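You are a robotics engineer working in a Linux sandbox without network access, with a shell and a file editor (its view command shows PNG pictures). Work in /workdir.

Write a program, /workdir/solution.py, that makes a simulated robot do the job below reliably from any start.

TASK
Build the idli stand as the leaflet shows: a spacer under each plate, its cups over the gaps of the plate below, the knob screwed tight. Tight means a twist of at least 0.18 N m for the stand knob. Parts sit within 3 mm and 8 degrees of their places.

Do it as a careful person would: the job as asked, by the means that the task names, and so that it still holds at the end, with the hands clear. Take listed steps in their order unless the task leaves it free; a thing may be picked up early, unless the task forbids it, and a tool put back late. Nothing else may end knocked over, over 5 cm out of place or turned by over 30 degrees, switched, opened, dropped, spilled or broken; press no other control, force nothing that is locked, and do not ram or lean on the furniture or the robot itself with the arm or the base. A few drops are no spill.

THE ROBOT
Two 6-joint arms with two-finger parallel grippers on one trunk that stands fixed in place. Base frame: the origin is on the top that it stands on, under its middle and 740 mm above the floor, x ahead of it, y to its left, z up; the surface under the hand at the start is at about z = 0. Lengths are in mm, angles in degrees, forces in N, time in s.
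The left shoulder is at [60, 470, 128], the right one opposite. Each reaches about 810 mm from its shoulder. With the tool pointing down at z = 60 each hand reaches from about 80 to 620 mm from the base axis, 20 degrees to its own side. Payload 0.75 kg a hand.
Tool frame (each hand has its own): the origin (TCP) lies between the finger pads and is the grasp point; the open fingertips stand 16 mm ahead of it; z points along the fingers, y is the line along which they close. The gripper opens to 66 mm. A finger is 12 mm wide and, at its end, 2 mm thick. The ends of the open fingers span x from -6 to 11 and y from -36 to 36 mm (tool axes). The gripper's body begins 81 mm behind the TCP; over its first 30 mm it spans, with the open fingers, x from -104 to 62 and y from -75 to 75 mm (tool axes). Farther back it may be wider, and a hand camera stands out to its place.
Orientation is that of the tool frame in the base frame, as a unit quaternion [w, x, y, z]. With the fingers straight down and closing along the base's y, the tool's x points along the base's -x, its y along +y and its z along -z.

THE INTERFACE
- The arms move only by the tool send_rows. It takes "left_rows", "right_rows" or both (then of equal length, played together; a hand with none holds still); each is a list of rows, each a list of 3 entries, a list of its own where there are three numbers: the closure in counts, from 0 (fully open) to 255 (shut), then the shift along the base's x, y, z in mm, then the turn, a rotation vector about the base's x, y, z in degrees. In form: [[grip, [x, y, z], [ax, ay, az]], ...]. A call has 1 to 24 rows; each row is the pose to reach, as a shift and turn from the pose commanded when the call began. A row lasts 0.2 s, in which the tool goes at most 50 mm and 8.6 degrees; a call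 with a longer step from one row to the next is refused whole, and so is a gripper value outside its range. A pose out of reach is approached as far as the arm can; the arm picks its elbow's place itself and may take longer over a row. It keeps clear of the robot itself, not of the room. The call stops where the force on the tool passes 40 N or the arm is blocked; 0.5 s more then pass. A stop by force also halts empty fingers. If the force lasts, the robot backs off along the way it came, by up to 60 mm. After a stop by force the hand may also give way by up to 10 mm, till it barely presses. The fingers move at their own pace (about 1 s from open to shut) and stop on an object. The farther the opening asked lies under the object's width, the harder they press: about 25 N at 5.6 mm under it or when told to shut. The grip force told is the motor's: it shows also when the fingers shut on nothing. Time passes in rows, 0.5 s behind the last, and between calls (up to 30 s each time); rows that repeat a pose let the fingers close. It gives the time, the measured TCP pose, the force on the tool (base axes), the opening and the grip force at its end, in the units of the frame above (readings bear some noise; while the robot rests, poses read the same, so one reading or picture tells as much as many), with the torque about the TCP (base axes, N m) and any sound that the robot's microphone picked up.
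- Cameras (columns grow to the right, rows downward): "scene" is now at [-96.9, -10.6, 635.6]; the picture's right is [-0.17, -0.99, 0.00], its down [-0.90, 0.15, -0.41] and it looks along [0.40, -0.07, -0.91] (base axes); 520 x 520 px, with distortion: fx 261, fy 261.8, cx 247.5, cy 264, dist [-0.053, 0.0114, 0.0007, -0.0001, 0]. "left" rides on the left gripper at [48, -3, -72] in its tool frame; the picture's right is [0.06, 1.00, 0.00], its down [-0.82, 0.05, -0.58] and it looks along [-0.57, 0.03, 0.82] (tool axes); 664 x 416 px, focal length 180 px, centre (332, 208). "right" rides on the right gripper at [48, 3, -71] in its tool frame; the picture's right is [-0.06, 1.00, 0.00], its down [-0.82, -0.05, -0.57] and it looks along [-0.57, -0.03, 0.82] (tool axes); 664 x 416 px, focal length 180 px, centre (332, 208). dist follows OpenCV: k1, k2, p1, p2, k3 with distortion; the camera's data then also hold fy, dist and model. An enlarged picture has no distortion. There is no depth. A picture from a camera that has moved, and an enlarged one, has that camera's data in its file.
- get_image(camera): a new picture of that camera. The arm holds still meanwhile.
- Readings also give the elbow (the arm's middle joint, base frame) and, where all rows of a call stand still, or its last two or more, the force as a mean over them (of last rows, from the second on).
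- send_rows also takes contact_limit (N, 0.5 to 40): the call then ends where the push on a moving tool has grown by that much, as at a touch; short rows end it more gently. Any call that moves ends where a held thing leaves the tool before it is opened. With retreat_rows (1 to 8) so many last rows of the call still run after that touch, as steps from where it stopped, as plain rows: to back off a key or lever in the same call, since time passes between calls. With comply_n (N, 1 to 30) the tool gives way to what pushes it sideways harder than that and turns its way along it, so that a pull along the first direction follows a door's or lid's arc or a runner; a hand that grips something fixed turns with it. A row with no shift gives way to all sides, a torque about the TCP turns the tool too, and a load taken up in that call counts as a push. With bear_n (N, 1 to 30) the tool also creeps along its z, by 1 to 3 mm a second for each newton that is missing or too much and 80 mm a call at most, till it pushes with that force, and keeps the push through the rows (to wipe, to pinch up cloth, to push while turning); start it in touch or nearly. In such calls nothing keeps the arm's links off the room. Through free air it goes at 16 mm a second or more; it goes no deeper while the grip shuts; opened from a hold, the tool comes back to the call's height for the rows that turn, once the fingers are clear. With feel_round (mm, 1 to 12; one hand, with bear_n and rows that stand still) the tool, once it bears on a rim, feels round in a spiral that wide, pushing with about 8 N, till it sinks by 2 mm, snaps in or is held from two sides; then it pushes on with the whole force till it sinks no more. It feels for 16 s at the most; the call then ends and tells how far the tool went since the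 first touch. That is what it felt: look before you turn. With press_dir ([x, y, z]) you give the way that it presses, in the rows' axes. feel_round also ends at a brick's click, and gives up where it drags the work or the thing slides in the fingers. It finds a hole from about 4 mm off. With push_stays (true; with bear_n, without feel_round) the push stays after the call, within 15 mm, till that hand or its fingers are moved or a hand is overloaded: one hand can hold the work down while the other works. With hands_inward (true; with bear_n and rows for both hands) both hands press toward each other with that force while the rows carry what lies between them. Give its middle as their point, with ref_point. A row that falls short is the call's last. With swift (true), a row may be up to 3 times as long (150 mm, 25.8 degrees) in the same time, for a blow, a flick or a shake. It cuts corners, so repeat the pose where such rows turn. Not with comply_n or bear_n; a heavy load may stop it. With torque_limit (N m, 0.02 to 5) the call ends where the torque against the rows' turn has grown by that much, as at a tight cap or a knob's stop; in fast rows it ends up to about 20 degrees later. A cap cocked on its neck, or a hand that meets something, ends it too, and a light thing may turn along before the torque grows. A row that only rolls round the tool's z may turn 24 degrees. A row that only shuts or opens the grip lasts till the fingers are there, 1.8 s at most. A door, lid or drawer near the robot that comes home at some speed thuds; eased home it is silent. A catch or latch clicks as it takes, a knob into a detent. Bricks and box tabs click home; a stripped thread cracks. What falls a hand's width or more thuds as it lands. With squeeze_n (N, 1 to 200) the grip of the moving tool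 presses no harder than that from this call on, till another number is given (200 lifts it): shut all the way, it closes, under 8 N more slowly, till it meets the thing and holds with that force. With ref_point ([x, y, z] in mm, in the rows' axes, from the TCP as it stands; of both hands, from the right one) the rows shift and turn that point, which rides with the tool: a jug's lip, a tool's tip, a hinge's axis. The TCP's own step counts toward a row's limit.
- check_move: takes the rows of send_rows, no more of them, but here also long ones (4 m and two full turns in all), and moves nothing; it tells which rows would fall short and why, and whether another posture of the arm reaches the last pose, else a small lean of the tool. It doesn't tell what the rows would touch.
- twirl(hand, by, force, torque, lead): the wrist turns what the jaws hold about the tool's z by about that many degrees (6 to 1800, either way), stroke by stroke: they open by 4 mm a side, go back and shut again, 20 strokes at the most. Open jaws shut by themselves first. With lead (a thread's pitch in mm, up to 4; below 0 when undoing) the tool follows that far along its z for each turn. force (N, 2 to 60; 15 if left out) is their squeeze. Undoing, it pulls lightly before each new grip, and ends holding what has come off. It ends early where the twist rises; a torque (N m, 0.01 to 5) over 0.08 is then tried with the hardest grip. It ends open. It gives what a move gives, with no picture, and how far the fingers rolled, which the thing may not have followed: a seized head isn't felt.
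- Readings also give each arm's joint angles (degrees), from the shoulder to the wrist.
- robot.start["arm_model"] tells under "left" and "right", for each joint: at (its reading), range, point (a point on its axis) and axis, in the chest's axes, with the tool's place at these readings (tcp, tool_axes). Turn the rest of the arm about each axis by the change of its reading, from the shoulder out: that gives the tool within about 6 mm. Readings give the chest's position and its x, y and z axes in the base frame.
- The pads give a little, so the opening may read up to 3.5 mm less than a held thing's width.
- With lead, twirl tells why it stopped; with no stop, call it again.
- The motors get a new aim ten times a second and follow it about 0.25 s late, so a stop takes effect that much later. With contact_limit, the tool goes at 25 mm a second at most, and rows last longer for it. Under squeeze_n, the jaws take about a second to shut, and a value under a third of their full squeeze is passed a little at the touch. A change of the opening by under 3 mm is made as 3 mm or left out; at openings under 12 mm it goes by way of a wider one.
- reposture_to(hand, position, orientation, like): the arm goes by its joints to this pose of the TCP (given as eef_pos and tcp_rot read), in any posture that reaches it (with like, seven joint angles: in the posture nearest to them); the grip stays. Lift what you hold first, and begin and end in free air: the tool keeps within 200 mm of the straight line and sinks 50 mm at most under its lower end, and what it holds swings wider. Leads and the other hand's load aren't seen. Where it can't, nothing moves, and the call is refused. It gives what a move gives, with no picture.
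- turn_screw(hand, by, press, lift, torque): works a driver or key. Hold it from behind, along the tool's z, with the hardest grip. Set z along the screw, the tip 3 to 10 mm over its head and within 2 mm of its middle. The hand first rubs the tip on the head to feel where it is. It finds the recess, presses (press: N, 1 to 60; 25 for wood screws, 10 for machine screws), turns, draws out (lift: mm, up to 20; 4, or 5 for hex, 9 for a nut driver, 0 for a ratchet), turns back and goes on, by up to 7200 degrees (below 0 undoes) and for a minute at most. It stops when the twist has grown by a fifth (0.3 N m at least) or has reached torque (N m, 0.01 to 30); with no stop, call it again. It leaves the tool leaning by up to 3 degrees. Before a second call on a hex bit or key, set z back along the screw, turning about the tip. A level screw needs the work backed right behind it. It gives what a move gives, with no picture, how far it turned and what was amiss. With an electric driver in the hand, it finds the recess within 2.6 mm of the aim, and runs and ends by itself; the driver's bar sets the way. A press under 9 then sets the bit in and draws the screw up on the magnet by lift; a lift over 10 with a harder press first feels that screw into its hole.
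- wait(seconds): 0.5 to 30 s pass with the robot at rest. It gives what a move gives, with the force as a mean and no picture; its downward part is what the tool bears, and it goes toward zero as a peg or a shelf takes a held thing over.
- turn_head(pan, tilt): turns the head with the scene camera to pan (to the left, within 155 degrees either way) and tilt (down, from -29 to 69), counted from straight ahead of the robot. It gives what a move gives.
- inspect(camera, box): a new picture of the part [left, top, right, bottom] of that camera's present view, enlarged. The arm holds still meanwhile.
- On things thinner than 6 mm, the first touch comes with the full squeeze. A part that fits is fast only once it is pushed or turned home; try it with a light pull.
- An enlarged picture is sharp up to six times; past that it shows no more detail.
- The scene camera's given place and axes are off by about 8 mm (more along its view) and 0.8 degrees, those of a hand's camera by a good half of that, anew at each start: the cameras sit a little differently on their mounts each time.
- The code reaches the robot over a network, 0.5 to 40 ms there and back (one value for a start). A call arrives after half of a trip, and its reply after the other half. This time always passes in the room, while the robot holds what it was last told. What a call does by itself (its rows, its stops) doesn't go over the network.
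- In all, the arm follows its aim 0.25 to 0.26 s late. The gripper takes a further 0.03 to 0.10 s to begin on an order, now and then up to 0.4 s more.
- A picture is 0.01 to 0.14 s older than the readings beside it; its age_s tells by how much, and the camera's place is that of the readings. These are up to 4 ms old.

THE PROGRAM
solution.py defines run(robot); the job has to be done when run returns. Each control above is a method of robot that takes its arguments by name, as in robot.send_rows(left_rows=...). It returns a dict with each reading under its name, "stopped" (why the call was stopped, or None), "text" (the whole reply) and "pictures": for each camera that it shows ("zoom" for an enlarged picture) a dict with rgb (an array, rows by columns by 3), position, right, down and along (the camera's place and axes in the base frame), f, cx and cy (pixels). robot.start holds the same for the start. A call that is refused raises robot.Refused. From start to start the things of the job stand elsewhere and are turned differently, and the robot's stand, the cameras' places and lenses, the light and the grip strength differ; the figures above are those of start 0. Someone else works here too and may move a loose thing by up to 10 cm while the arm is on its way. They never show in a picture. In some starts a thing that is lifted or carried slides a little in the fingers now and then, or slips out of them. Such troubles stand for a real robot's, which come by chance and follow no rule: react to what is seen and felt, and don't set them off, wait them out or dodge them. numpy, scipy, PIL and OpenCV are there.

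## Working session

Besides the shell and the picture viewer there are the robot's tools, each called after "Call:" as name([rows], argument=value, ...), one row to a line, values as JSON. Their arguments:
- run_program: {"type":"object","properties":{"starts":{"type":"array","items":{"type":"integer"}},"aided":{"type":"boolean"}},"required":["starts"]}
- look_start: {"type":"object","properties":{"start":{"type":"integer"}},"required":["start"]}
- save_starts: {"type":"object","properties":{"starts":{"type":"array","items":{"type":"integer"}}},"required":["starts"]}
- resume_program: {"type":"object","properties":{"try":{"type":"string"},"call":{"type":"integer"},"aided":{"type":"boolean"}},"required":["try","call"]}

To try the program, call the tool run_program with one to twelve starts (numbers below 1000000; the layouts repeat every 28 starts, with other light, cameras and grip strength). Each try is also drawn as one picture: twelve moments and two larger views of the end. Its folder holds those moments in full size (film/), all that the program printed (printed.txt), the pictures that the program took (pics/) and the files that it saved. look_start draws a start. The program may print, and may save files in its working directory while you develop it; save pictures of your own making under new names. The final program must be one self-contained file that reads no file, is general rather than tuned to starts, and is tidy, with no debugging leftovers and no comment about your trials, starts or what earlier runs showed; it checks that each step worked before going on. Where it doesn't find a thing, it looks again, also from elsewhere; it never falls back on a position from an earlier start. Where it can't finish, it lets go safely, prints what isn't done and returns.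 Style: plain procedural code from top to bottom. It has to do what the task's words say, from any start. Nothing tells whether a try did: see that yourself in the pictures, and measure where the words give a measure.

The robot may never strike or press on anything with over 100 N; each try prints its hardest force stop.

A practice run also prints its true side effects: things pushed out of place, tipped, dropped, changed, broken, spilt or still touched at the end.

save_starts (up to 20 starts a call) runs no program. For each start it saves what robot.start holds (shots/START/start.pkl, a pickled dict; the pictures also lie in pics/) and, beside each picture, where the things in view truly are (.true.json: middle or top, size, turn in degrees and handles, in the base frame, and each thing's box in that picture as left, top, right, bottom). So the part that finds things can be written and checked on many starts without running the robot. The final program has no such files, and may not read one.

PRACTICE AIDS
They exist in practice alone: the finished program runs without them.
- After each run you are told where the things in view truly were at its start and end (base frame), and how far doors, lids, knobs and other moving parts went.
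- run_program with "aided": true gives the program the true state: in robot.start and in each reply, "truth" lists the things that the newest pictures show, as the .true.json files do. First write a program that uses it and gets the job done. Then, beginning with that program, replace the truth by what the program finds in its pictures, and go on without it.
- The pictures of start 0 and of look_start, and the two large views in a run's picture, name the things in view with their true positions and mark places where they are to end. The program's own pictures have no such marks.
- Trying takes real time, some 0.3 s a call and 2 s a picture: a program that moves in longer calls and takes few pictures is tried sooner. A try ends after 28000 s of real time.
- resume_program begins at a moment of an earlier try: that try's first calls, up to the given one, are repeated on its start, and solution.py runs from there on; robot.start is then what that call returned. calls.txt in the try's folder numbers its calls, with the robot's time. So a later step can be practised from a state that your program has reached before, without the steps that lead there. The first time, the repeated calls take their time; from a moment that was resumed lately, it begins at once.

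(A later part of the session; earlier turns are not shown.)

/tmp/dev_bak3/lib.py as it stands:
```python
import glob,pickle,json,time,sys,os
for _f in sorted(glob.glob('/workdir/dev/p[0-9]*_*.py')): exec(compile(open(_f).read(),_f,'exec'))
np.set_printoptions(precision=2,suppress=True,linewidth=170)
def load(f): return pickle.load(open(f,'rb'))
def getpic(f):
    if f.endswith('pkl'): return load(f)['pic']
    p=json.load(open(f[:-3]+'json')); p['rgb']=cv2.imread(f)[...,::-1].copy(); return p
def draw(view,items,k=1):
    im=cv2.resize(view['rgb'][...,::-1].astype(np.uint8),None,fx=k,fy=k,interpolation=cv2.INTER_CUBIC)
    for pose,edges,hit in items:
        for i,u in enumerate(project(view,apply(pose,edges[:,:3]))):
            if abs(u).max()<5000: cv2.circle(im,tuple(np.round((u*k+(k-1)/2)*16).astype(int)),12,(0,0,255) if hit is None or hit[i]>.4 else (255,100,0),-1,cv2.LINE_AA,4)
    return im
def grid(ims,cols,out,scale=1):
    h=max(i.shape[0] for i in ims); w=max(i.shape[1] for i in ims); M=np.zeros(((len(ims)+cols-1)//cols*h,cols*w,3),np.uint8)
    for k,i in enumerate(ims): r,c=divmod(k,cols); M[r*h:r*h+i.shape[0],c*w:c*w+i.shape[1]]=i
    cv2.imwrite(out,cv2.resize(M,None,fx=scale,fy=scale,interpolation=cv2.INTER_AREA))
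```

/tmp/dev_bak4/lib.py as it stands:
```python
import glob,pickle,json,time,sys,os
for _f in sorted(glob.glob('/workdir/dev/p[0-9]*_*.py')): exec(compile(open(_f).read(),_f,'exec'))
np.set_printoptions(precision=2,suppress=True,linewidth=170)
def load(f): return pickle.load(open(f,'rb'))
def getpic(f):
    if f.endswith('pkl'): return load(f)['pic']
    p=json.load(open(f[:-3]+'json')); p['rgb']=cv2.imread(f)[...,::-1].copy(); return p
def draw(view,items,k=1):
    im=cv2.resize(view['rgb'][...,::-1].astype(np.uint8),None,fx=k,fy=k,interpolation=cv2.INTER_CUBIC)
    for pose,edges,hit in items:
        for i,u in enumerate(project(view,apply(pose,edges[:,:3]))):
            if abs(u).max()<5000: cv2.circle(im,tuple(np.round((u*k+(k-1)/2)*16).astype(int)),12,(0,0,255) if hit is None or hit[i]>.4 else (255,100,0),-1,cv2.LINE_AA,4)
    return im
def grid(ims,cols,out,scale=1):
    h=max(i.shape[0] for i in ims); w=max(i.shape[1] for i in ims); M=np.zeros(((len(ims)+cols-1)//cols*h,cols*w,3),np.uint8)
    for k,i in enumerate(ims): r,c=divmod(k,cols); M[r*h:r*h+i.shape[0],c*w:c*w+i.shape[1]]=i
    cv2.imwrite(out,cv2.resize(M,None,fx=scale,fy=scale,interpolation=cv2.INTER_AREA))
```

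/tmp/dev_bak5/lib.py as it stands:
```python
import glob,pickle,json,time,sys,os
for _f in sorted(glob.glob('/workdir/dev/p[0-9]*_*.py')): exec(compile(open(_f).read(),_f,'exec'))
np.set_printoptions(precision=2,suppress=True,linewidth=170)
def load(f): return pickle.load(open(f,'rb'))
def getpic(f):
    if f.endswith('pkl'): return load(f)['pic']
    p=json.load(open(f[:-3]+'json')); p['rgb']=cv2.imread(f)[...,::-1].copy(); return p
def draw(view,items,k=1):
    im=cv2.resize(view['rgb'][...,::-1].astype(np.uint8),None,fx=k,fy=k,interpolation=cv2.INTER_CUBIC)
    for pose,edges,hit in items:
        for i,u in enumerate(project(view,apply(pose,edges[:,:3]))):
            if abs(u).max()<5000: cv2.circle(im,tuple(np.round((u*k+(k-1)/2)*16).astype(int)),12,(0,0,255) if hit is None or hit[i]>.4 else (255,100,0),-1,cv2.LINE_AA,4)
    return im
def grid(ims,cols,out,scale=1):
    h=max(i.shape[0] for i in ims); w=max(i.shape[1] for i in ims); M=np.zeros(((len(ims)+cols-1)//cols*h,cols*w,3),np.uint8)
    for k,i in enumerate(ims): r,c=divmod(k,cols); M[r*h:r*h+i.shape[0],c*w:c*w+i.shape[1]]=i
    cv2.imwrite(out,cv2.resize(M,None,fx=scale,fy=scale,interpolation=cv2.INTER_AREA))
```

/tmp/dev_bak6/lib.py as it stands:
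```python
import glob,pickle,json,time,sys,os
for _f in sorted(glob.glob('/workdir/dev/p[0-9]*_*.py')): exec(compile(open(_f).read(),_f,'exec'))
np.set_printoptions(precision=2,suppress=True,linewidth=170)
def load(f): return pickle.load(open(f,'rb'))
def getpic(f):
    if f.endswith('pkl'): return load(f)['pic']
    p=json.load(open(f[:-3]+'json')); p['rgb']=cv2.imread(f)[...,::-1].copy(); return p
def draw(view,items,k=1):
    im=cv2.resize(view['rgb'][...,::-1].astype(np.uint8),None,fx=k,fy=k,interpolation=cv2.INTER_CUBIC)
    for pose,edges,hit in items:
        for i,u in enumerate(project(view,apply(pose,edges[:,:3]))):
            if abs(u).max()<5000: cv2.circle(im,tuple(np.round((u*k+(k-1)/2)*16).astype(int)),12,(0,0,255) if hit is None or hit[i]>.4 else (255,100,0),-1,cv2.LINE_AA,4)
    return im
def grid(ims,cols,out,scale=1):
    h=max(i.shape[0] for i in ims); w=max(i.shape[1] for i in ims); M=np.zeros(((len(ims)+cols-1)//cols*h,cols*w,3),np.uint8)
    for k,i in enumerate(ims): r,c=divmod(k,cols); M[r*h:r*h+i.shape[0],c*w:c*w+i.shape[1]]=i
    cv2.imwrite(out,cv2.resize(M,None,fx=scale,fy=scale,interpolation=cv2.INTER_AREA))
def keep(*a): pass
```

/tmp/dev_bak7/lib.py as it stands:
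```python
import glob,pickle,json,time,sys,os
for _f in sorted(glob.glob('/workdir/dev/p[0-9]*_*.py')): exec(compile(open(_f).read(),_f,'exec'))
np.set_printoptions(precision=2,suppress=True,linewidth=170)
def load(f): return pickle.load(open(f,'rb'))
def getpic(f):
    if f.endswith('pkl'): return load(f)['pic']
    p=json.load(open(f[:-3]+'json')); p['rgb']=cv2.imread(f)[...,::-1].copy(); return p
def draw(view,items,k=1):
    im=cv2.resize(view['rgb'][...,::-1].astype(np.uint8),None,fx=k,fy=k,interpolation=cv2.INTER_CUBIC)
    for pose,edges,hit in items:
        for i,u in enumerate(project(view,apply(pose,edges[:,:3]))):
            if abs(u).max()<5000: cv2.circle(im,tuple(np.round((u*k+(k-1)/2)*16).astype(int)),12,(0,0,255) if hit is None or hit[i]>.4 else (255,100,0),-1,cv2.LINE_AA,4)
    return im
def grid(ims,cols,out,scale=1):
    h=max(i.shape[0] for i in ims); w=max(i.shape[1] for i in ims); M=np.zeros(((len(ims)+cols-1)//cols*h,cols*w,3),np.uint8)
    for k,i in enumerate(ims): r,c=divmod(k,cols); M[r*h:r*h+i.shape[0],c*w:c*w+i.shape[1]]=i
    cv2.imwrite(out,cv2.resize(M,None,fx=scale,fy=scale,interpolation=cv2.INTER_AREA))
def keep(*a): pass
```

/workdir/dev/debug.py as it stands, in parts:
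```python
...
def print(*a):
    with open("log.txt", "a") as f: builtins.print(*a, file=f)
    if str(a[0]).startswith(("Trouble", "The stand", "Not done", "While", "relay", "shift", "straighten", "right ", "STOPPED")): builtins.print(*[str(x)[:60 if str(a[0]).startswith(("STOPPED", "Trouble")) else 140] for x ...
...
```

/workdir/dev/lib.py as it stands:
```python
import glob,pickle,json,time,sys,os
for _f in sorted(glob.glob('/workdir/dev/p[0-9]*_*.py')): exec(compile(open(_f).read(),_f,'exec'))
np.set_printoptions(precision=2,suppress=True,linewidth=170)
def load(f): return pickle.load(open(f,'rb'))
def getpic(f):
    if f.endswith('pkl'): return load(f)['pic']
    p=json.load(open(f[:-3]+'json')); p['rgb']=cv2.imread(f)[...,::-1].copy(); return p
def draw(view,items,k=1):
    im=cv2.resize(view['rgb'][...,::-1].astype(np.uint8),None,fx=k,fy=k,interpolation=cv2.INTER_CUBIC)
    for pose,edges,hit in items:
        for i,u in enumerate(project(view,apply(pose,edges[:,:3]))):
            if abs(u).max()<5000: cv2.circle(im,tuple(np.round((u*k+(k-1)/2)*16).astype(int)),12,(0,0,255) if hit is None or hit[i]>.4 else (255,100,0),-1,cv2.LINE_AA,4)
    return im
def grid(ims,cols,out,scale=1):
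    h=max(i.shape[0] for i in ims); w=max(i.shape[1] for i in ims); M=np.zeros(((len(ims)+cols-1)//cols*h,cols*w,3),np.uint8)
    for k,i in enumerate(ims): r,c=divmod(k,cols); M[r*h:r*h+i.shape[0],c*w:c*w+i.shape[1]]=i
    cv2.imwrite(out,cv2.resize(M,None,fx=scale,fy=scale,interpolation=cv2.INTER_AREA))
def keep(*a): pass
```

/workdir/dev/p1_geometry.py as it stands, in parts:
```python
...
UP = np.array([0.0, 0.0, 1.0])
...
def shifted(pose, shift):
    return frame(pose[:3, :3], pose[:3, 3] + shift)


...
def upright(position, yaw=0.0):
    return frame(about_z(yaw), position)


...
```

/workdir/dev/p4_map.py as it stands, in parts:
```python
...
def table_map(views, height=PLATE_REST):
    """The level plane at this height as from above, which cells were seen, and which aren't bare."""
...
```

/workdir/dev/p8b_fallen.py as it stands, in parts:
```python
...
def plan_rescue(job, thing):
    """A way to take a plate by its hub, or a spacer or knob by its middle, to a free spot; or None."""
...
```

Call:
run_program(starts=[261,281,287,289,282,284,285,288])

```text
start 261: the program ran to its end; ended at 549 s after 425 calls; force stops 0; side effects: none; picture: runs/041_start261/film.png
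truly, at the start (base frame, mm): idli stand base middle [191.0, 16.0, 79.0], turned -88.0 degrees; spacer middle [297.0, 284.0, 8.0], turned -133.0 degrees; idli plate middle [137.0, 271.0, 13.0], turned 32.0 degrees; spacer middle [314.0, 218.0, 8.0], turned 175.0 degrees; idli plate middle [110.0, -182.0, 13.0], turned -94.0 degrees; spacer middle [283.0, -165.0, 8.0], turned -41.0 degrees; idli plate middle [459.0, -228.0, 13.0], turned 78.0 degrees; stand knob middle [387.0, 243.0, 17.0], turned -22.0 degrees; leaflet middle [559.0, 200.0, 133.0], turned -90.0 degrees
truly, at the end (base frame, mm): idli stand base middle [187.0, 12.0, 79.0], turned -87.0 degrees; spacer middle [187.0, 11.0, 120.0], turned -128.0 degrees; idli plate middle [186.0, 11.0, 99.0], turned 93.0 degrees; spacer middle [187.0, 12.0, 86.0], turned 88.0 degrees; idli plate middle [187.0, 12.0, 65.0], turned -132.0 degrees; spacer middle [186.0, 12.0, 52.0], turned -7.0 degrees; idli plate middle [186.0, 12.0, 133.0], turned 137.0 degrees; stand knob middle [187.0, 12.0, 162.0], turned -122.0 degrees; leaflet middle [559.0, 200.0, 133.0], turned -90.0 degrees
relay plate right -30 21 13 [   8.         -243.05363636   12.        ] 4.7
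shift drag right -30 19 [  73. -248.   20.] [  28. -248.   20.] 3.9
shift set [('p', [42.0, -156.0])]
The stand is built and its knob is tight.

start 281: the program ran to its end; ended at 1027 s after 882 calls; force stops 0; side effects: none; picture: runs/041_start281/film.png
truly, at the start (base frame, mm): idli stand base middle [221.0, 47.0, 79.0], turned -79.0 degrees; spacer middle [286.0, 324.0, 8.0], turned 26.0 degrees; idli plate middle [125.0, 282.0, 13.0], turned -87.0 degrees; spacer middle [297.0, 264.0, 8.0], turned -17.0 degrees; idli plate middle [142.0, -241.0, 13.0], turned 121.0 degrees; spacer middle [248.0, -93.0, 8.0], turned 36.0 degrees; idli plate middle [422.0, -300.0, 13.0], turned 27.0 degrees; stand knob middle [392.0, 104.0, 17.0], turned 46.0 degrees; leaflet middle [569.0, 287.0, 133.0], turned -89.0 degrees
truly, at the end (base frame, mm): idli stand base middle [254.0, 226.0, 79.0], turned -78.0 degrees; spacer middle [254.0, 226.0, 86.0], turned -8.0 degrees; idli plate middle [254.0, 225.0, 65.0], turned -123.0 degrees; spacer middle [466.0, 181.0, 9.0], turned 174.0 degrees; idli plate middle [254.0, 226.0, 99.0], turned 102.0 degrees; spacer middle [254.0, 226.0, 52.0], turned 57.0 degrees; idli plate middle [422.0, -300.0, 13.0], turned 27.0 degrees; stand knob middle [392.0, 104.0, 17.0], turned 46.0 degrees; leaflet middle [569.0, 287.0, 133.0], turned -89.0 degrees
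relay plate left -37 -42 -12 [  8.         216.88389953  12.        ] 5.6
STOPPED stopped in row 5 (left hand): the held thing left the tool;  [129. 274.  51.] plate
Trouble the left arm was stopped: stopped in row 5 (left hand): the 
STOPPED stopped in row 5 (left hand): the held thing left the tool;  [296. 262. 156.] spacer
Trouble: the left arm was stopped: stopped in row 5 (left ha
STOPPED stopped in row 4 (left hand): the held thing left the tool;  [280. 201.  97.] spacer
Trouble: the left arm was stopped: stopped in row 4 (left ha
Trouble: the spacer isn't where it was seen
shift left 0 -60 [ 31. 177.   0.] 0.0
Trouble: no spacer was found
Trouble: no spacer was found
Trouble: no spacer was found
Trouble: no spacer was found
Trouble: no spacer is within reach
Trouble: no spacer was found
Trouble: no spacer was found
Trouble: no spacer was found
Trouble: no spacer was found
Not done: 2 of 3 spacers and 2 of 3 plates are on, and the knob is not on.

start 287: the program ran to its end; ended at 645 s after 493 calls; force stops 0; side effects: none; picture: runs/041_start287/film.png
truly, at the start (base frame, mm): idli stand base middle [369.0, 60.0, 79.0], turned -78.0 degrees; spacer middle [351.0, 284.0, 8.0], turned 156.0 degrees; idli plate middle [120.0, 189.0, 13.0], turned -133.0 degrees; spacer middle [354.0, 417.0, 8.0], turned 108.0 degrees; idli plate middle [226.0, -192.0, 13.0], turned -93.0 degrees; spacer middle [529.0, 50.0, 8.0], turned -2.0 degrees; idli plate middle [488.0, -164.0, 13.0], turned -15.0 degrees; stand knob middle [451.0, 259.0, 17.0], turned -171.0 degrees; leaflet middle [665.0, 265.0, 133.0], turned -89.0 degrees
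truly, at the end (base frame, mm): idli stand base middle [362.0, 74.0, 79.0], turned -82.0 degrees; spacer middle [362.0, 74.0, 86.0], turned 134.0 degrees; idli plate middle [362.0, 75.0, 133.0], turned -38.0 degrees; spacer middle [362.0, 74.0, 120.0], turned 36.0 degrees; idli plate middle [362.0, 74.0, 99.0], turned -83.0 degrees; spacer middle [362.0, 74.0, 52.0], turned -4.0 degrees; idli plate middle [362.0, 74.0, 65.0], turned -37.0 degrees; stand knob middle [362.0, 74.0, 162.0], turned 126.0 degrees; leaflet middle [665.0, 265.0, 133.0], turned -89.0 degrees
relay plate left -37 -49 -12 [  8.        232.2316676  12.       ] 5.2
shift drag left -30 -8 [ 78. 234.  21.] [ 33. 234.  21.] 4.1
relay spacer left 37 20 -34 [560.98857384  -9.30300117   0.        ] 6.7
shift set [('p', [1.0, 239.0]), ('s', [524.0, 59.0]), ('s', [561.0, -11.0])]
relay spacer right 30 42 68 [230. -40.   0.] 3.5
shift drag left -22 -12 [ 58. 234.  21.] [121. 172.  21.] 2.7
The stand is built and its knob is tight.

start 289: the program ran to its end; ended at 619 s after 469 calls; force stops 0; side effects: none; picture: runs/041_start289/film.png
truly, at the start (base frame, mm): idli stand base middle [191.0, 16.0, 79.0], turned -88.0 degrees; spacer middle [297.0, 284.0, 8.0], turned -133.0 degrees; idli plate middle [137.0, 271.0, 13.0], turned 32.0 degrees; spacer middle [314.0, 218.0, 8.0], turned 175.0 degrees; idli plate middle [110.0, -182.0, 13.0], turned -94.0 degrees; spacer middle [283.0, -165.0, 8.0], turned -41.0 degrees; idli plate middle [459.0, -228.0, 13.0], turned 78.0 degrees; stand knob middle [387.0, 243.0, 17.0], turned -22.0 degrees; leaflet middle [559.0, 200.0, 133.0], turned -90.0 degrees
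truly, at the end (base frame, mm): idli stand base middle [186.0, 24.0, 79.0], turned -88.0 degrees; spacer middle [186.0, 23.0, 120.0], turned -150.0 degrees; idli plate middle [186.0, 23.0, 65.0], turned 47.0 degrees; spacer middle [186.0, 24.0, 86.0], turned 91.0 degrees; idli plate middle [186.0, 23.0, 133.0], turned -43.0 degrees; spacer middle [186.0, 24.0, 52.0], turned -4.0 degrees; idli plate middle [186.0, 24.0, 99.0], turned 90.0 degrees; stand knob middle [186.0, 24.0, 162.0], turned -112.0 degrees; leaflet middle [559.0, 200.0, 133.0], turned -90.0 degrees
relay plate right -37 10 13 [   8.         -242.60915839   12.        ] 5.4
shift drag right -30 8 [  75. -244.   21.] [  33. -244.   21.] 3.9
shift set [('p', [1.0, -243.0])]
relay plate right -37 15 -12 [ 370. -120.   12.] 5.6
The stand is built and its knob is tight.

start 282: the program ran to its end; ended at 544 s after 423 calls; force stops 0; side effects: none; picture: runs/041_start282/film.png
truly, at the start (base frame, mm): idli stand base middle [311.0, -41.0, 79.0], turned -94.0 degrees; spacer middle [337.0, 90.0, 8.0], turned 118.0 degrees; idli plate middle [289.0, 244.0, 13.0], turned 22.0 degrees; spacer middle [451.0, 44.0, 8.0], turned -27.0 degrees; idli plate middle [168.0, -260.0, 13.0], turned -103.0 degrees; spacer middle [463.0, -130.0, 8.0], turned -44.0 degrees; idli plate middle [442.0, -359.0, 13.0], turned 119.0 degrees; stand knob middle [435.0, 89.0, 17.0], turned 90.0 degrees; leaflet middle [649.0, 114.0, 133.0], turned -93.0 degrees
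truly, at the end (base frame, mm): idli stand base middle [313.0, -41.0, 79.0], turned -94.0 degrees; spacer middle [313.0, -41.0, 52.0], turned 140.0 degrees; idli plate middle [314.0, -41.0, 99.0], turned -5.0 degrees; spacer middle [314.0, -42.0, 86.0], turned -12.0 degrees; idli plate middle [314.0, -41.0, 65.0], turned 131.0 degrees; idli plate middle [314.0, -42.0, 133.0], turned 130.0 degrees; stand knob middle [313.0, -41.0, 162.0], turned 80.0 degrees
relay plate right -37 63 13 [   8.         -237.55302823   12.        ] 5.3
shift drag right -37 10 [  67. -203.   20.] [  28. -203.   20.] 6.9
shift set []
The stand is built and its knob is tight.

start 284: the program ran to its end; ended at 592 s after 442 calls; force stops 0; side effects: none; picture: runs/041_start284/film.png
truly, at the start (base frame, mm): idli stand base middle [166.0, -59.0, 79.0], turned -90.0 degrees; spacer middle [252.0, 312.0, 8.0], turned -165.0 degrees; idli plate middle [88.0, 263.0, 13.0], turned -30.0 degrees; spacer middle [330.0, 113.0, 8.0], turned -6.0 degrees; idli plate middle [54.0, -272.0, 13.0], turned -176.0 degrees; spacer middle [360.0, -40.0, 8.0], turned -121.0 degrees; idli plate middle [442.0, -317.0, 13.0], turned 170.0 degrees; stand knob middle [288.0, 53.0, 17.0], turned -167.0 degrees; leaflet middle [514.0, 159.0, 133.0], turned -90.0 degrees
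truly, at the end (base frame, mm): idli stand base middle [196.0, -73.0, 79.0], turned -89.0 degrees; idli plate middle [197.0, -74.0, 133.0], turned 46.0 degrees; spacer middle [196.0, -73.0, 86.0], turned -32.0 degrees; idli plate middle [197.0, -73.0, 65.0], turned -134.0 degrees; idli plate middle [196.0, -74.0, 99.0], turned -180.0 degrees; stand knob middle [196.0, -73.0, 162.0], turned 147.0 degrees; leaflet middle [514.0, 159.0, 133.0], turned -90.0 degrees
relay plate left -37 -55 -12 [  8.         220.90302139  12.        ] 4.9
shift drag left -30 -9 [ 73. 231.  21.] [ 29. 231.  21.] 4.0
shift set [('p', [49.0, -270.0]), ('p', [-5.0, 220.0])]
shift right -15 36 [ 28. -10.   0.] 1.2
relay plate left 37 -155 -33 [280. 180.  12.] 8.1
The stand is built and its knob is tight.

start 285: the program ran to its end; ended at 639 s after 474 calls; force stops 0; side effects: none; picture: runs/041_start285/film.png
truly, at the start (base frame, mm): idli stand base middle [264.0, 9.0, 79.0], turned -89.0 degrees; spacer middle [429.0, 193.0, 8.0], turned -126.0 degrees; idli plate middle [152.0, 252.0, 13.0], turned 132.0 degrees; spacer middle [467.0, 129.0, 8.0], turned 162.0 degrees; idli plate middle [179.0, -295.0, 13.0], turned 100.0 degrees; spacer middle [409.0, -6.0, 8.0], turned -125.0 degrees; idli plate middle [437.0, -294.0, 13.0], turned 108.0 degrees; stand knob middle [469.0, 5.0, 17.0], turned 141.0 degrees; leaflet middle [615.0, 205.0, 133.0], turned -89.0 degrees
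truly, at the end (base frame, mm): idli stand base middle [285.0, 58.0, 79.0], turned -91.0 degrees; spacer middle [285.0, 57.0, 120.0], turned -152.0 degrees; idli plate middle [284.0, 58.0, 65.0], turned 134.0 degrees; spacer middle [284.0, 58.0, 86.0], turned 149.0 degrees; idli plate middle [285.0, 57.0, 133.0], turned -46.0 degrees; spacer middle [284.0, 58.0, 52.0], turned -155.0 degrees; idli plate middle [285.0, 57.0, 99.0], turned 179.0 degrees; stand knob middle [285.0, 58.0, 162.0], turned 161.0 degrees; leaflet middle [615.0, 205.0, 133.0], turned -89.0 degrees
relay plate right -37 53 10 [  20.         -244.10818012   12.        ] 5.2
shift drag right -37 27 [  79. -268.   20.] [  37. -268.   20.] 6.9
relay knob right 30 49 67 [588.70354662 -70.916374     0.        ] 3.3
shift set [('p', [11.0, -242.0]), ('k', [590.0, -71.0])]
shift drag right -30 4 [  50. -201.   21.] [ 132. -176.   21.] 4.7
relay knob right 30 67 69 [ 270. -120.    0.] 3.4
The stand is built and its knob is tight.

start 288: the program ran to its end; ended at 677 s after 505 calls; force stops 0; side effects: none; picture: runs/041_start288/film.png
truly, at the start (base frame, mm): idli stand base middle [185.0, 0.0, 79.0], turned -90.0 degrees; spacer middle [260.0, 269.0, 8.0], turned -107.0 degrees; idli plate middle [71.0, 222.0, 13.0], turned -170.0 degrees; spacer middle [355.0, 189.0, 8.0], turned -132.0 degrees; idli plate middle [127.0, -267.0, 13.0], turned -17.0 degrees; spacer middle [306.0, -43.0, 8.0], turned -176.0 degrees; idli plate middle [380.0, -223.0, 13.0], turned 46.0 degrees; stand knob middle [294.0, 207.0, 17.0], turned -177.0 degrees; leaflet middle [519.0, 194.0, 133.0], turned -90.0 degrees
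truly, at the end (base frame, mm): idli stand base middle [187.0, 0.0, 79.0], turned -90.0 degrees; spacer middle [187.0, 1.0, 120.0], turned -174.0 degrees; idli plate middle [187.0, 1.0, 133.0], turned -46.0 degrees; spacer middle [186.0, 0.0, 86.0], turned 155.0 degrees; idli plate middle [187.0, 1.0, 65.0], turned -46.0 degrees; spacer middle [187.0, 1.0, 52.0], turned -125.0 degrees; idli plate middle [186.0, 1.0, 99.0], turned 89.0 degrees; stand knob middle [187.0, 0.0, 162.0], turned 90.0 degrees; leaflet middle [519.0, 194.0, 133.0], turned -90.0 degrees
relay plate left -37 -36 -12 [  8.         217.30386347  12.        ] 6.0
shift drag left -30 -1 [ 64. 240.  20.] [ 27. 240.  20.] 4.7
shift set [('p', [2.0, 211.0])]
shift drag left 37 -135 [ 34. 172.  24.] [118. 148.  24.] 6.8
Trouble: the plate doesn't go onto the rod
The stand is built and its knob is tight.
```

```bash
cd /workdir && grep -n "" runs/041_start281/log.txt | sed -n '/156.\] spacer/,$p' | cut -c1-210 | head -120
```

```text
154:STOPPED stopped in row 5 (left hand): the held thing left the tool; the comman [296. 262. 156.] spacer
155:Trouble: the left arm was stopped: stopped in row 5 (left hand): the held thing left the tool; the commanded pose is now the measured one
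156:CHECKPOINT t169 call 169
157:  anchor left False [ 0.2 -0.1  0.4 -0.2 -0.4  0.4]
158:     k079_plate (0.79, 12)
159:     k080_plate (0.66, 12)
160:survey [('p', [137.0, -243.0]), ('p', [417.0, -303.0]), ('k', [387.0, 100.0]), ('s', [283.0, 320.0]), ('s', [278.0, 155.0])] [[473.0, 495.0], [477.0, 73.0]]
161:  slanted [ 138. -244.   12.] 0 0.82
162:  slanted [ 414. -304.   12.] 0 0.76
163:  slanted [216.  44.  67.] 0 0.75
164:  slanted [508. 162.  49.] 32 0.41
165:  slanted [ 59. 429.  38.] 24 0.4
166:  slanted [  38. -402.   81.] 64 0.4
167:  slanted [527. 327.  49.] 32 0.39
168:  slanted [550. 261.  27.] 16 0.39
169:  slanted [557. 172.  38.] 24 0.38
170:  slanted [554. 128.  81.] 64 0.38
171:     k081_plate (0.77, 12)
172:  caught? [ 137. -243.   12.] 0 299
173:     k082_plate None
174:     k083_plate (0.66, 12)
175:  caught? [ 417. -303.   12.] 0 402
176:     k084_plate (0.72, 11)
177:  caught? [217.  46.  64.] 0 0
178:     k085_plate None
179:     k086_plate None
180:     k087_plate None
181:     k088_plate None
182:     k089_plate None
183:     k090_plate None
184:     k091_plate None
185:     k092_plate None
186:     k093_plate None
187:     k094_plate None
188:     k095_plate (0.73, 11)
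189:  stand [216.9  45.5  63.8] 55.8 0.05 11 0.73
190:     k096_spacer None
191:  spacer shows 0.51 0.01
192:  askew 0.0
193:     k097_plate (0.78, 12)
194:     k098_plate (0.67, 12)
195:survey [('p', [137.0, -243.0]), ('p', [417.0, -303.0]), ('k', [388.0, 100.0]), ('s', [283.0, 320.0]), ('s', [278.0, 155.0])] [[473.0, 495.0], [477.0, 73.0]]
196:     k099_plate (0.73, 11)
197:  blot knob 0.12
198:  blot spacer 0.18
199:CHECKPOINT c210 call 210
200:  rests spacer [0.27, 0.61]
201:     k100_resting (np.float64(0.61), None)
202:  examined spacer 90 [ 4.  3. -0.] -78
203:CHECKPOINT c215 call 215
204:right spacer left 37 -78 -90 -16 [270. 200.] -2 4.3
205:  rests spacer [0.29, 0.61]
206:     k101_resting (np.float64(0.61), None)
207:  examined spacer 90 [-0.1  0.5 -0. ] 0
208:  rests spacer [0.45, 0.76]
209:     k102_resting (np.float64(0.76), None)
210:  examined spacer 90 [-0.1  0.5 -0. ] 0
211:  above [ 0.   1.  -6.7  0.3 -0.1  0.2]
212:STOPPED stopped in row 4 (left hand): the held thing left the tool; the comman [280. 201.  97.] spacer
213:Trouble: the left arm was stopped: stopped in row 4 (left hand): the held thing left the tool; the commanded pose is now the measured one
214:CHECKPOINT t227 call 227
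215:  anchor left False [-0.  -0.3  0.6  0.4 -0.5 -0.1]
216:     k103_plate (0.78, 12)
217:     k104_plate (0.67, 12)
218:survey [('p', [137.0, -243.0]), ('p', [417.0, -303.0]), ('k', [387.0, 100.0]), ('s', [283.0, 320.0]), ('s', [282.0, 159.0])] [[473.0, 495.0], [477.0, 73.0]]
219:  slanted [ 138. -244.   12.] 0 0.82
220:  slanted [ 414. -304.   12.] 0 0.76
221:  slanted [213.  44.  67.] 0 0.75
222:  slanted [508. 162.  49.] 32 0.41
223:  slanted [ 59. 429.  38.] 24 0.4
224:  slanted [  52. -406.   38.] 24 0.4
225:  slanted [550. 261.  27.] 16 0.39
226:  slanted [  71. -448.   38.] 24 0.39
227:  slanted [557. 172.  38.] 24 0.39
228:  slanted [526. 321.  67.] 48 0.38
229:     k105_plate (0.78, 12)
230:  caught? [ 137. -243.   12.] 0 299
231:     k106_plate None
232:     k107_plate (0.67, 12)
233:  caught? [ 417. -303.   12.] 0 402
234:     k108_plate (0.73, 11)
235:  caught? [217.  45.  64.] 0 0
236:     k109_plate None
237:     k110_plate None
238:     k111_plate None
239:     k112_plate None
240:     k113_plate None
241:     k114_plate None
242:     k115_plate None
243:     k116_plate None
244:     k117_plate None
245:     k118_plate None
246:     k119_plate None
247:     k120_plate (0.72, 11)
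248:  stand [216.9  45.5  63.8] 55.8 0.06 11 0.72
249:     k121_spacer None
250:  spacer shows 0.51 0.01
251:  askew -0.0
252:     k122_plate (0.78, 12)
253:     k123_plate (0.66, 12)
254:survey [('p', [137.0, -243.0]), ('p', [417.0, -303.0]), ('k', [387.0, 100.0]), ('s', [283.0, 320.0]), ('s', [282.0, 159.0])] [[473.0, 495.0], [477.0, 73.0]]
255:     k124_plate (0.73, 11)
256:  blot knob 0.12
257:  blot spacer 0.18
258:CHECKPOINT c269 call 269
259:right spacer left 37 282 -90 -16 [270. 200.] -2 4.0
260:  rests spacer [0.02, 0.08]
261:     k125_resting None
262:Trouble: the spacer isn't where it was seen
263:CHECKPOINT t271 call 271
264:     k126_plate (0.78, 12)
265:     k127_plate (0.67, 12)
266:survey [('p', [137.0, -243.0]), ('p', [417.0, -303.0]), ('k', [387.0, 100.0]), ('s', [283.0, 320.0])] [[473.0, 495.0], [477.0, 73.0]]
267:  slanted [ 138. -244.   12.] 0 0.82
268:  slanted [ 414. -304.   12.] 0 0.76
269:  slanted [213.  44.  67.] 0 0.75
270:  slanted [508. 162.  49.] 32 0.41
271:  slanted [ 59. 429.  38.] 24 0.4
272:  slanted [  52. -406.   38.] 24 0.4
273:  slanted [550. 261.  27.] 16 0.39
```

View /workdir/runs/041_start281/film.png

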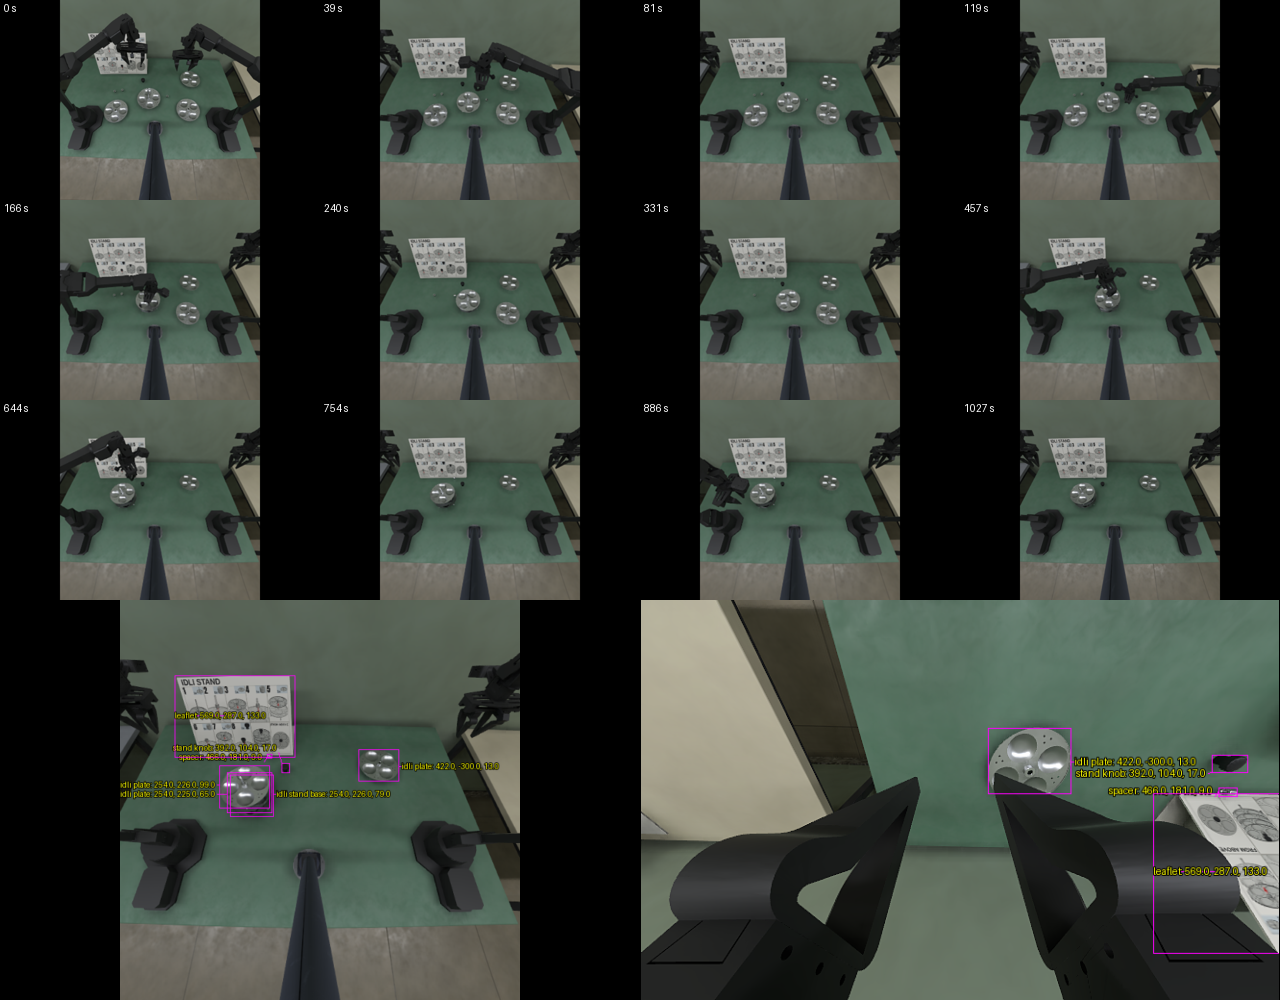

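```bash
cd /workdir && grep -n "" runs/041_start281/log.txt | sed -n '263,$p' | grep -v "slanted\|k[0-9][0-9][0-9]_plate\|caught?\|blot\|askew\|spacer shows\|  stand " | cut -c1-190 | awk 'NR<60 || /reach/ || /examined/ || /rests/' | head -90; cat showr.py
```

```text
263:CHECKPOINT t271 call 271
266:survey [('p', [137.0, -243.0]), ('p', [417.0, -303.0]), ('k', [387.0, 100.0]), ('s', [283.0, 320.0])] [[473.0, 495.0], [477.0, 73.0]]
296:     k143_spacer None
301:survey [('p', [137.0, -243.0]), ('p', [417.0, -303.0]), ('k', [387.0, 100.0]), ('s', [283.0, 320.0])] [[473.0, 495.0], [477.0, 73.0]]
311:     k149_knob None
312:elsewhere left [355.  66.   0.] [('p', [137.0, -243.0]), ('p', [417.0, -303.0]), ('k', [387.0, 100.0]), ('s', [283.0, 320.0])]
313:     k150_knob None
314:elsewhere left [430. 300.   0.] [('p', [137.0, -243.0]), ('p', [417.0, -303.0]), ('k', [387.0, 100.0]), ('s', [283.0, 320.0])]
315:     k151_knob None
316:elsewhere left [260. 130.   0.] [('p', [137.0, -243.0]), ('p', [417.0, -303.0]), ('k', [387.0, 100.0]), ('s', [283.0, 320.0])]
317:     k152_knob None
318:elsewhere left [110. 220.   0.] [('p', [137.0, -243.0]), ('p', [417.0, -303.0]), ('k', [387.0, 100.0]), ('s', [283.0, 320.0])]
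319:     k153_knob None
320:  rests spacer [0.14, 0.33]
321:     k154_resting None
322:elsewhere right [355.  66.   0.] [('p', [137.0, -243.0]), ('p', [417.0, -303.0]), ('k', [387.0, 100.0]), ('s', [283.0, 320.0])]
323:     k155_knob None
324:elsewhere right [ 430. -300.    0.] [('p', [137.0, -243.0]), ('p', [417.0, -303.0]), ('k', [387.0, 100.0]), ('s', [283.0, 320.0])]
325:     k156_knob None
326:elsewhere right [ 260. -130.    0.] [('p', [137.0, -243.0]), ('p', [417.0, -303.0]), ('k', [387.0, 100.0]), ('s', [283.0, 320.0])]
327:     k157_knob None
328:elsewhere right [ 110. -220.    0.] [('p', [137.0, -243.0]), ('p', [417.0, -303.0]), ('k', [387.0, 100.0]), ('s', [283.0, 320.0])]
329:CHECKPOINT c332 call 332
330:  rests spacer [0.67, 0.32]
331:     k158_resting (np.float64(0.67), None)
332:  examined spacer 0 [ 0.   1.5 -0. ] 0
333:spacer left 0 -34 -70 0.0 t 387.9 call 334
334:     k159_spacer (0.6, None)
335:  saw spacer [-0.44 -0.22  1.17] 0.43
336:     k160_spacer (0.65, None)
337:  saw spacer [0.19 0.16 0.2 ] 0.31
338:  above [-1.1 -0.  -6.6  0.1 -0.2 -0.7]
339:  hover [-0.2  2.7  5.3 -0.5 -0.1 -0. ]
340:     k161_spacer (0.6, None)
341:     k162_spacer (0.6, None)
342:     k163_spacer (0.6, None)
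343:  held spacer 16.3 [ 0.    0.49  0.6  -0.12  0.08  0.  ]
345:  rod [-0.12  0.3   0.64] 0.15 8 0.59
346:  fed 9 [ 0.2  -0.09 10.36 -0.15 -0.08  0.02]
347:     k165_spacer (0.59, None)
348:     k166_spacer (0.59, None)
349:     k167_spacer (0.59, None)
350:  held spacer 16.3 [-0.04  0.04  0.16 -0.08  0.04  0.  ]
351:  down [-0.66 -1.3  -1.13 -0.    0.04  0.45]
354:     k169_spacer None
357:CHECKPOINT c358 call 358
358:plate right 8 91 71 0.7 t 384.9 call 358
360:  saw plate [ 0.83 -0.81 -0.18] 0.43
362:  saw plate [ 0.17 -0.31  0.57] 0.51
363:  above [-0.1 -2.2 -6.1 -0.2 -0.2  0.1]
367:  held plate 20.0 [ 1.26  0.03  1.26  0.    0.29 -6.32]
370:  hover [-7.4  2.1  5.8  1.2 -0.4 -0.3]
374:  held plate 20.0 [-0.04 -0.06  0.02 -0.1   0.05  0.  ]
376:  scene-arm [ 0.62 -1.38 -0.2   0.2   0.4   0.02] 7 0.51
377:  fed 9 [ 0.03 -1.01  8.21 -0.03 -0.05  0.03]
381:  held plate 20.0 [ 0.03 -0.01 -0.03  0.09 -0.02 -0.  ]
382:  down [-0.84 -0.19 -1.66 -0.29 -0.03  0.24]
385:     k184_spacer None
388:CHECKPOINT c383 call 383
676:  rests spacer [0.24, 0.59]
680:Trouble: no spacer is within reach
# showr.py out cols scale files... : resting fits
exec(open('/workdir/dev/lib.py').read())
ims=[]
for f in sys.argv[4:]:
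    d=load(f); v=d['view']; v['rgb']=v['rgb'].astype(np.float32); fit=d['fit']; items=[]
    kind=d['search'].get('kind','knob')
    if fit:
        p=fit['pose']@resting(kind,fit['tilt']); items=[(p,MATCHERS[kind][0](p),None)]
    im=draw(v,items)[:,130:-130]; im=(255*(im/255.)**0.6).astype(np.uint8); cv2.putText(im,os.path.basename(f)[:-4]+(' %.2f'%fit['score'] if fit else ' -'),(5,18),0,0.6,(0,255,255),2); ims.append(im)
grid(ims,int(sys.argv[2]),sys.argv[1],float(sys.argv[3]))
```

```bash
cd /workdir && cat dev/p3_things.py | sed -n '/^def resting/,$p'; grep -n "^TILTS\|^RIMS\|^MATCHERS" -A2 dev/p3_things.py
```

```text
def resting(kind, tilt):
    """The pose of a spacer or knob that rests on the table over the origin, its top tilted toward x."""
    rotation = about_y(tilt)
    rise = max(radius * abs(rotation[2, 0]) - z * rotation[2, 2] for radius, z in RIMS[kind])
    return frame(rotation, [-rotation[0, 2] * RIMS[kind][-1][1] / 2, 0, rise])


def edge_match(view, pose, edges, shifts):
    """For each shift of the pose, how well the picture's edges and shading run along the model's lines."""
    if "field" not in view:
        halved = cv2.resize(view["rgb"], None, fx=0.5, fy=0.5, interpolation=cv2.INTER_AREA)
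        view["field"] = edge_field(halved, 1, 0.9)
    x, y = edge_normals(view, pose, edges)[1].T
    field = sample(view["field"], project(view, apply(pose, edges[:, :3]) + shifts[:, None]) / 2 - 0.25)
    return (field[..., 0] * (x * x - y * y) + field[..., 1] * 2 * x * y) @ edges[:, 6] / edges[:, 6].sum()


def shaded_spacer(pose):
    """A spacer's edges, and lines along the side that shows, as its shading runs."""
    x, y, _ = inverse(pose)[:3, 3]
    feet = [SPACER_RADIUS * heading(np.degrees(np.arctan2(y, x)) + angle) for angle in range(-50, 51, 20)]
    return np.vstack([spacer_edges(pose)] + [line(foot, foot + SPACER_HEIGHT * UP, 8, 0.5) for foot in feet])


def dark_match(view, pose, edges, shifts):
    """Like edge_match, for a thing that is darker than what is round it."""
    return outline_contrast(view, pose, edges, shifts) + 0.6 * edge_match(view, pose, edges, shifts)


MATCHERS = {"spacer": (shaded_spacer, edge_match, 0.4), "knob": (knob_edges, dark_match, 0.48)}


def find_resting(view, guess, kind, spread):
    """A spacer or knob near guess, or None: its tilt, and its place on the table, with x toward its top."""
    model, measure, least = MATCHERS[kind]

    def best_of(tilt, centre, yaws, reach, step):
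        offsets = np.mgrid[-reach:reach + 0.1:step, -reach:reach + 0.1:step, 0:1].reshape(3, -1).T
        shifts, fits = offsets @ centre[:3, :3].T, []
        for yaw in yaws if tilt % 180 else [0]:
            place = centre @ frame(about_z(yaw))
            pose = place @ resting(kind, tilt)
            scores = measure(view, pose, model(pose), shifts)
            fits.append({"score": scores.max(), "pose": shifted(place, shifts[scores.argmax()]), "tilt": tilt})
        return max(fits, key=lambda fit: fit["score"])

    rough = [best_of(tilt, guess, range(0, 360, 15), spread, 1.0) for tilt in TILTS[kind]]
    fits = [best_of(fit["tilt"], fit["pose"], range(-9, 10, 3), 1.5, 0.5) for fit in rough]
    print("  rests", kind, [round(float(f["score"]), 2) for f in fits])  #dbg
    best = max(fits, key=lambda fit: fit["score"])
    pose = best["pose"] @ resting(kind, best["tilt"])
    greys = sample(view["rgb"], project(view, apply(pose, model(pose)[:, :3]))[None])
    too_dark = kind == "spacer" and np.median(greys) < 0.5 * np.median(view["rgb"])
    return best if best["score"] > least and not too_dark else None
138:RIMS = {"spacer": [(SPACER_RADIUS, 0), (SPACER_RADIUS, SPACER_HEIGHT)],
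139-        "knob": [(KNOB_NECK_RADIUS, 0), (KNOB_RADIUS, KNOB_NECK), (KNOB_RADIUS, KNOB_RIM), (8, KNOB_HEIGHT)]}
140:TILTS = {"spacer": (0, 90), "knob": (0, 72, 90, 180)}   # at which they come to rest
141-
142-
--
172:MATCHERS = {"spacer": (shaded_spacer, edge_match, 0.4), "knob": (knob_edges, dark_match, 0.48)}
173-
174-
```

```bash
cd /workdir && sed -n 668,682p runs/041_start281/log.txt | cut -c1-200; ls runs/041_start281/*.job | tr '\n' ' '; cat > /tmp/t22.py <<'EOF'
exec(open('/workdir/dev/lib.py').read())
d='/workdir/runs/041_start281/'
ims=[]
for n in (149,150,151,153):
    v=load(d+'k%03d_knob.pkl'%n)['view']; v['rgb']=v['rgb'].astype(np.float32)
    ch=table_map([v]); r0,c0=int((380+110)/2),int((60+600)/2)
    im=ch['image'][r0:r0+70,c0:c0+140][::-1,::-1,::-1].astype(np.uint8); tk=np.repeat(ch['taken'][r0:r0+70,c0:c0+140][::-1,::-1,None],3,2).astype(np.uint8)*255
    ims+= [cv2.resize(im,None,fx=4,fy=4),cv2.resize(tk,None,fx=4,fy=4,interpolation=cv2.INTER_NEAREST)]
grid(ims,2,'/tmp/o.png',0.8)
EOF
python3 /tmp/t22.py
```

```text
  blot knob 0.12
  blot spacer 0.2
     k318_plate (0.65, 12)
  blot knob 0.11
  blot spacer 0.2
     k319_knob None
elsewhere left [368. 300.   0.] [('p', [417.0, -303.0]), ('k', [388.0, 100.0])]
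     k320_knob None
  rests spacer [0.24, 0.59]
     k321_resting (np.float64(0.59), None)
elsewhere left [430. 300.   0.] [('p', [417.0, -303.0]), ('k', [388.0, 100.0]), ('s', [462.0, 176.0])]
CHECKPOINT c663 call 663
Trouble: no spacer is within reach
CHECKPOINT t663 call 663
     k322_plate (0.67, 12)
runs/041_start281/c106.job runs/041_start281/c130.job runs/041_start281/c156.job runs/041_start281/c210.job runs/041_start281/c215.job runs/041_start281/c269.job runs/041_start281/c332.job runs/041_start281/c358.job runs/041_start281/c383.job runs/041_start281/c454.job runs/041_start281/c509.job runs/041_start281/c564.job runs/041_start281/c618.job runs/041_start281/c663.job runs/041_start281/c718.job runs/041_start281/c773.job runs/041_start281/c828.job runs/041_start281/c882.job runs/041_start281/t169.job runs/041_start281/t227.job runs/041_start281/t271.job runs/041_start281/t454.job runs/041_start281/t509.job runs/041_start281/t564.job runs/041_start281/t618.job runs/041_start281/t663.job runs/041_start281/t718.job runs/041_start281/t773.job runs/041_start281/t828.job runs/041_start281/t882.job 
```

View /tmp/o.png

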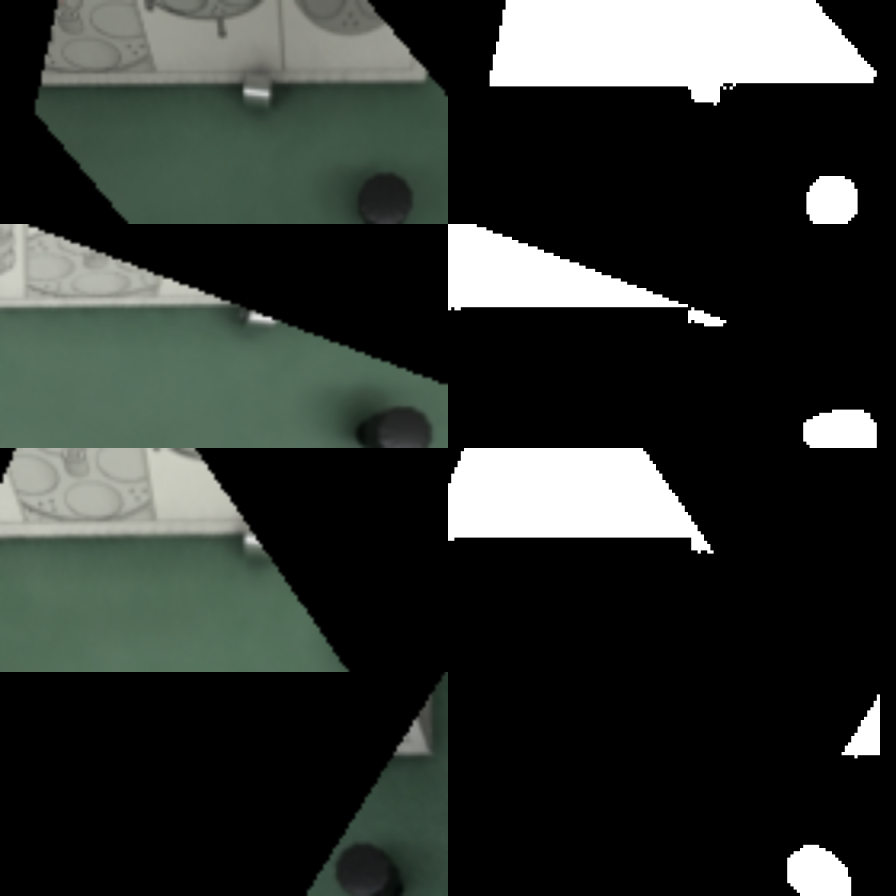

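```bash
cd /workdir && cat > /tmp/t23.py <<'EOF'
exec(open('/workdir/dev/lib.py').read())
d='/workdir/runs/041_start281/'
for name in ('c332','c383','c663'):
    job=load(d+name+'.job')
    job['things']=[t for t in job['things'] if t['kind']!='spacer']
    for x in (462,465,467):
      for y in (100,176,260,350):
        th={'kind':'spacer','pose':upright([x,y,0],90),'tilt':90}
        j=dict(job,things=job['things']+[th])
        p=plan_rescue(j,dict(th,pose=shifted(th['pose'],9*UP)))
        print(name,x,y,bool(p))
    print(job['leaflet'],job['stand'][:3,3])
EOF
python3 /tmp/t23.py 2>&1 | cut -c1-130 | paste - - | head -50; grep -n "inspect" runs/041_start281/calls.txt | awk -F'[: ]' '$2>271 && $2<290' | tr '\n' ';'; ls runs/041_start281/pics | sed -n '1,6p'
```

```text
right rescue spacer left 22 [462. 100.   9.] 0 6.9 [309. 201.  23.] 1.7	c332 462 100 True
right rescue spacer left 22 [462. 176.   9.] 0 7.3 [309. 201.  23.] 1.7	c332 462 176 True
right rescue spacer left 22 [462. 260.   9.] 0 7.1 [309. 201.  23.] 1.7	c332 462 260 True
c332 462 350 False	c332 465 100 False
c332 465 176 False	c332 465 260 False
c332 465 350 False	c332 467 100 False
c332 467 176 False	c332 467 260 False
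c332 467 350 False	[[472.62 495.31   0.  ]
 [476.69  73.38   0.  ]] [216.88  45.54  29.72]	right rescue spacer left 22 [462. 100.   9.] 0 6.9 [349. 201.  23.] 1.7
c383 462 100 True	right rescue spacer left 22 [462. 176.   9.] 0 7.3 [349. 201.  23.] 1.7
c383 462 176 True	right rescue spacer left 22 [462. 260.   9.] 0 7.1 [349. 201.  23.] 1.7
c383 462 260 True	c383 462 350 False
c383 465 100 False	c383 465 176 False
c383 465 260 False	c383 465 350 False
c383 467 100 False	c383 467 176 False
c383 467 260 False	c383 467 350 False
[[472.62 495.31   0.  ]	 [476.69  73.38   0.  ]] [216.7   46.5   30.23]
right rescue spacer left 22 [462. 100.   9.] 0 6.9 [349.   1.  23.] 0.5	c663 462 100 True
right rescue spacer left 22 [462. 176.   9.] 0 7.3 [349.   1.  23.] 0.5	c663 462 176 True
right rescue spacer left 22 [462. 260.   9.] 0 7.1 [349.   1.  23.] 0.5	c663 462 260 True
c663 462 350 False	c663 465 100 False
c663 465 176 False	c663 465 260 False
c663 465 350 False	c663 467 100 False
c663 467 176 False	c663 467 260 False
c663 467 350 False	[[472.62 495.31   0.  ]
 [476.69  73.38   0.  ]] [250.77 223.16  30.1 ]	
273:273 313.9 s inspect;274:274 313.9 s inspect;275:275 314.0 s inspect;276:276 314.0 s inspect;277:277 314.0 s inspect;278:278 314.1 s inspect;279:279 314.6 s inspect;280:280 314.8 s inspect;281:281 315.0 s inspect;282:282 315.0 s inspect;283:283 315.1 s inspect;284:284 315.1 s inspect;285:285 315.1 s inspect;286:286 315.1 s inspect;287:287 323.8 s inspect;288:288 325.5 s inspect;289:289 327.1 s inspect;000_left.json
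000_left.png
000_right.json
000_right.png
000_scene.json
000_scene.png
```

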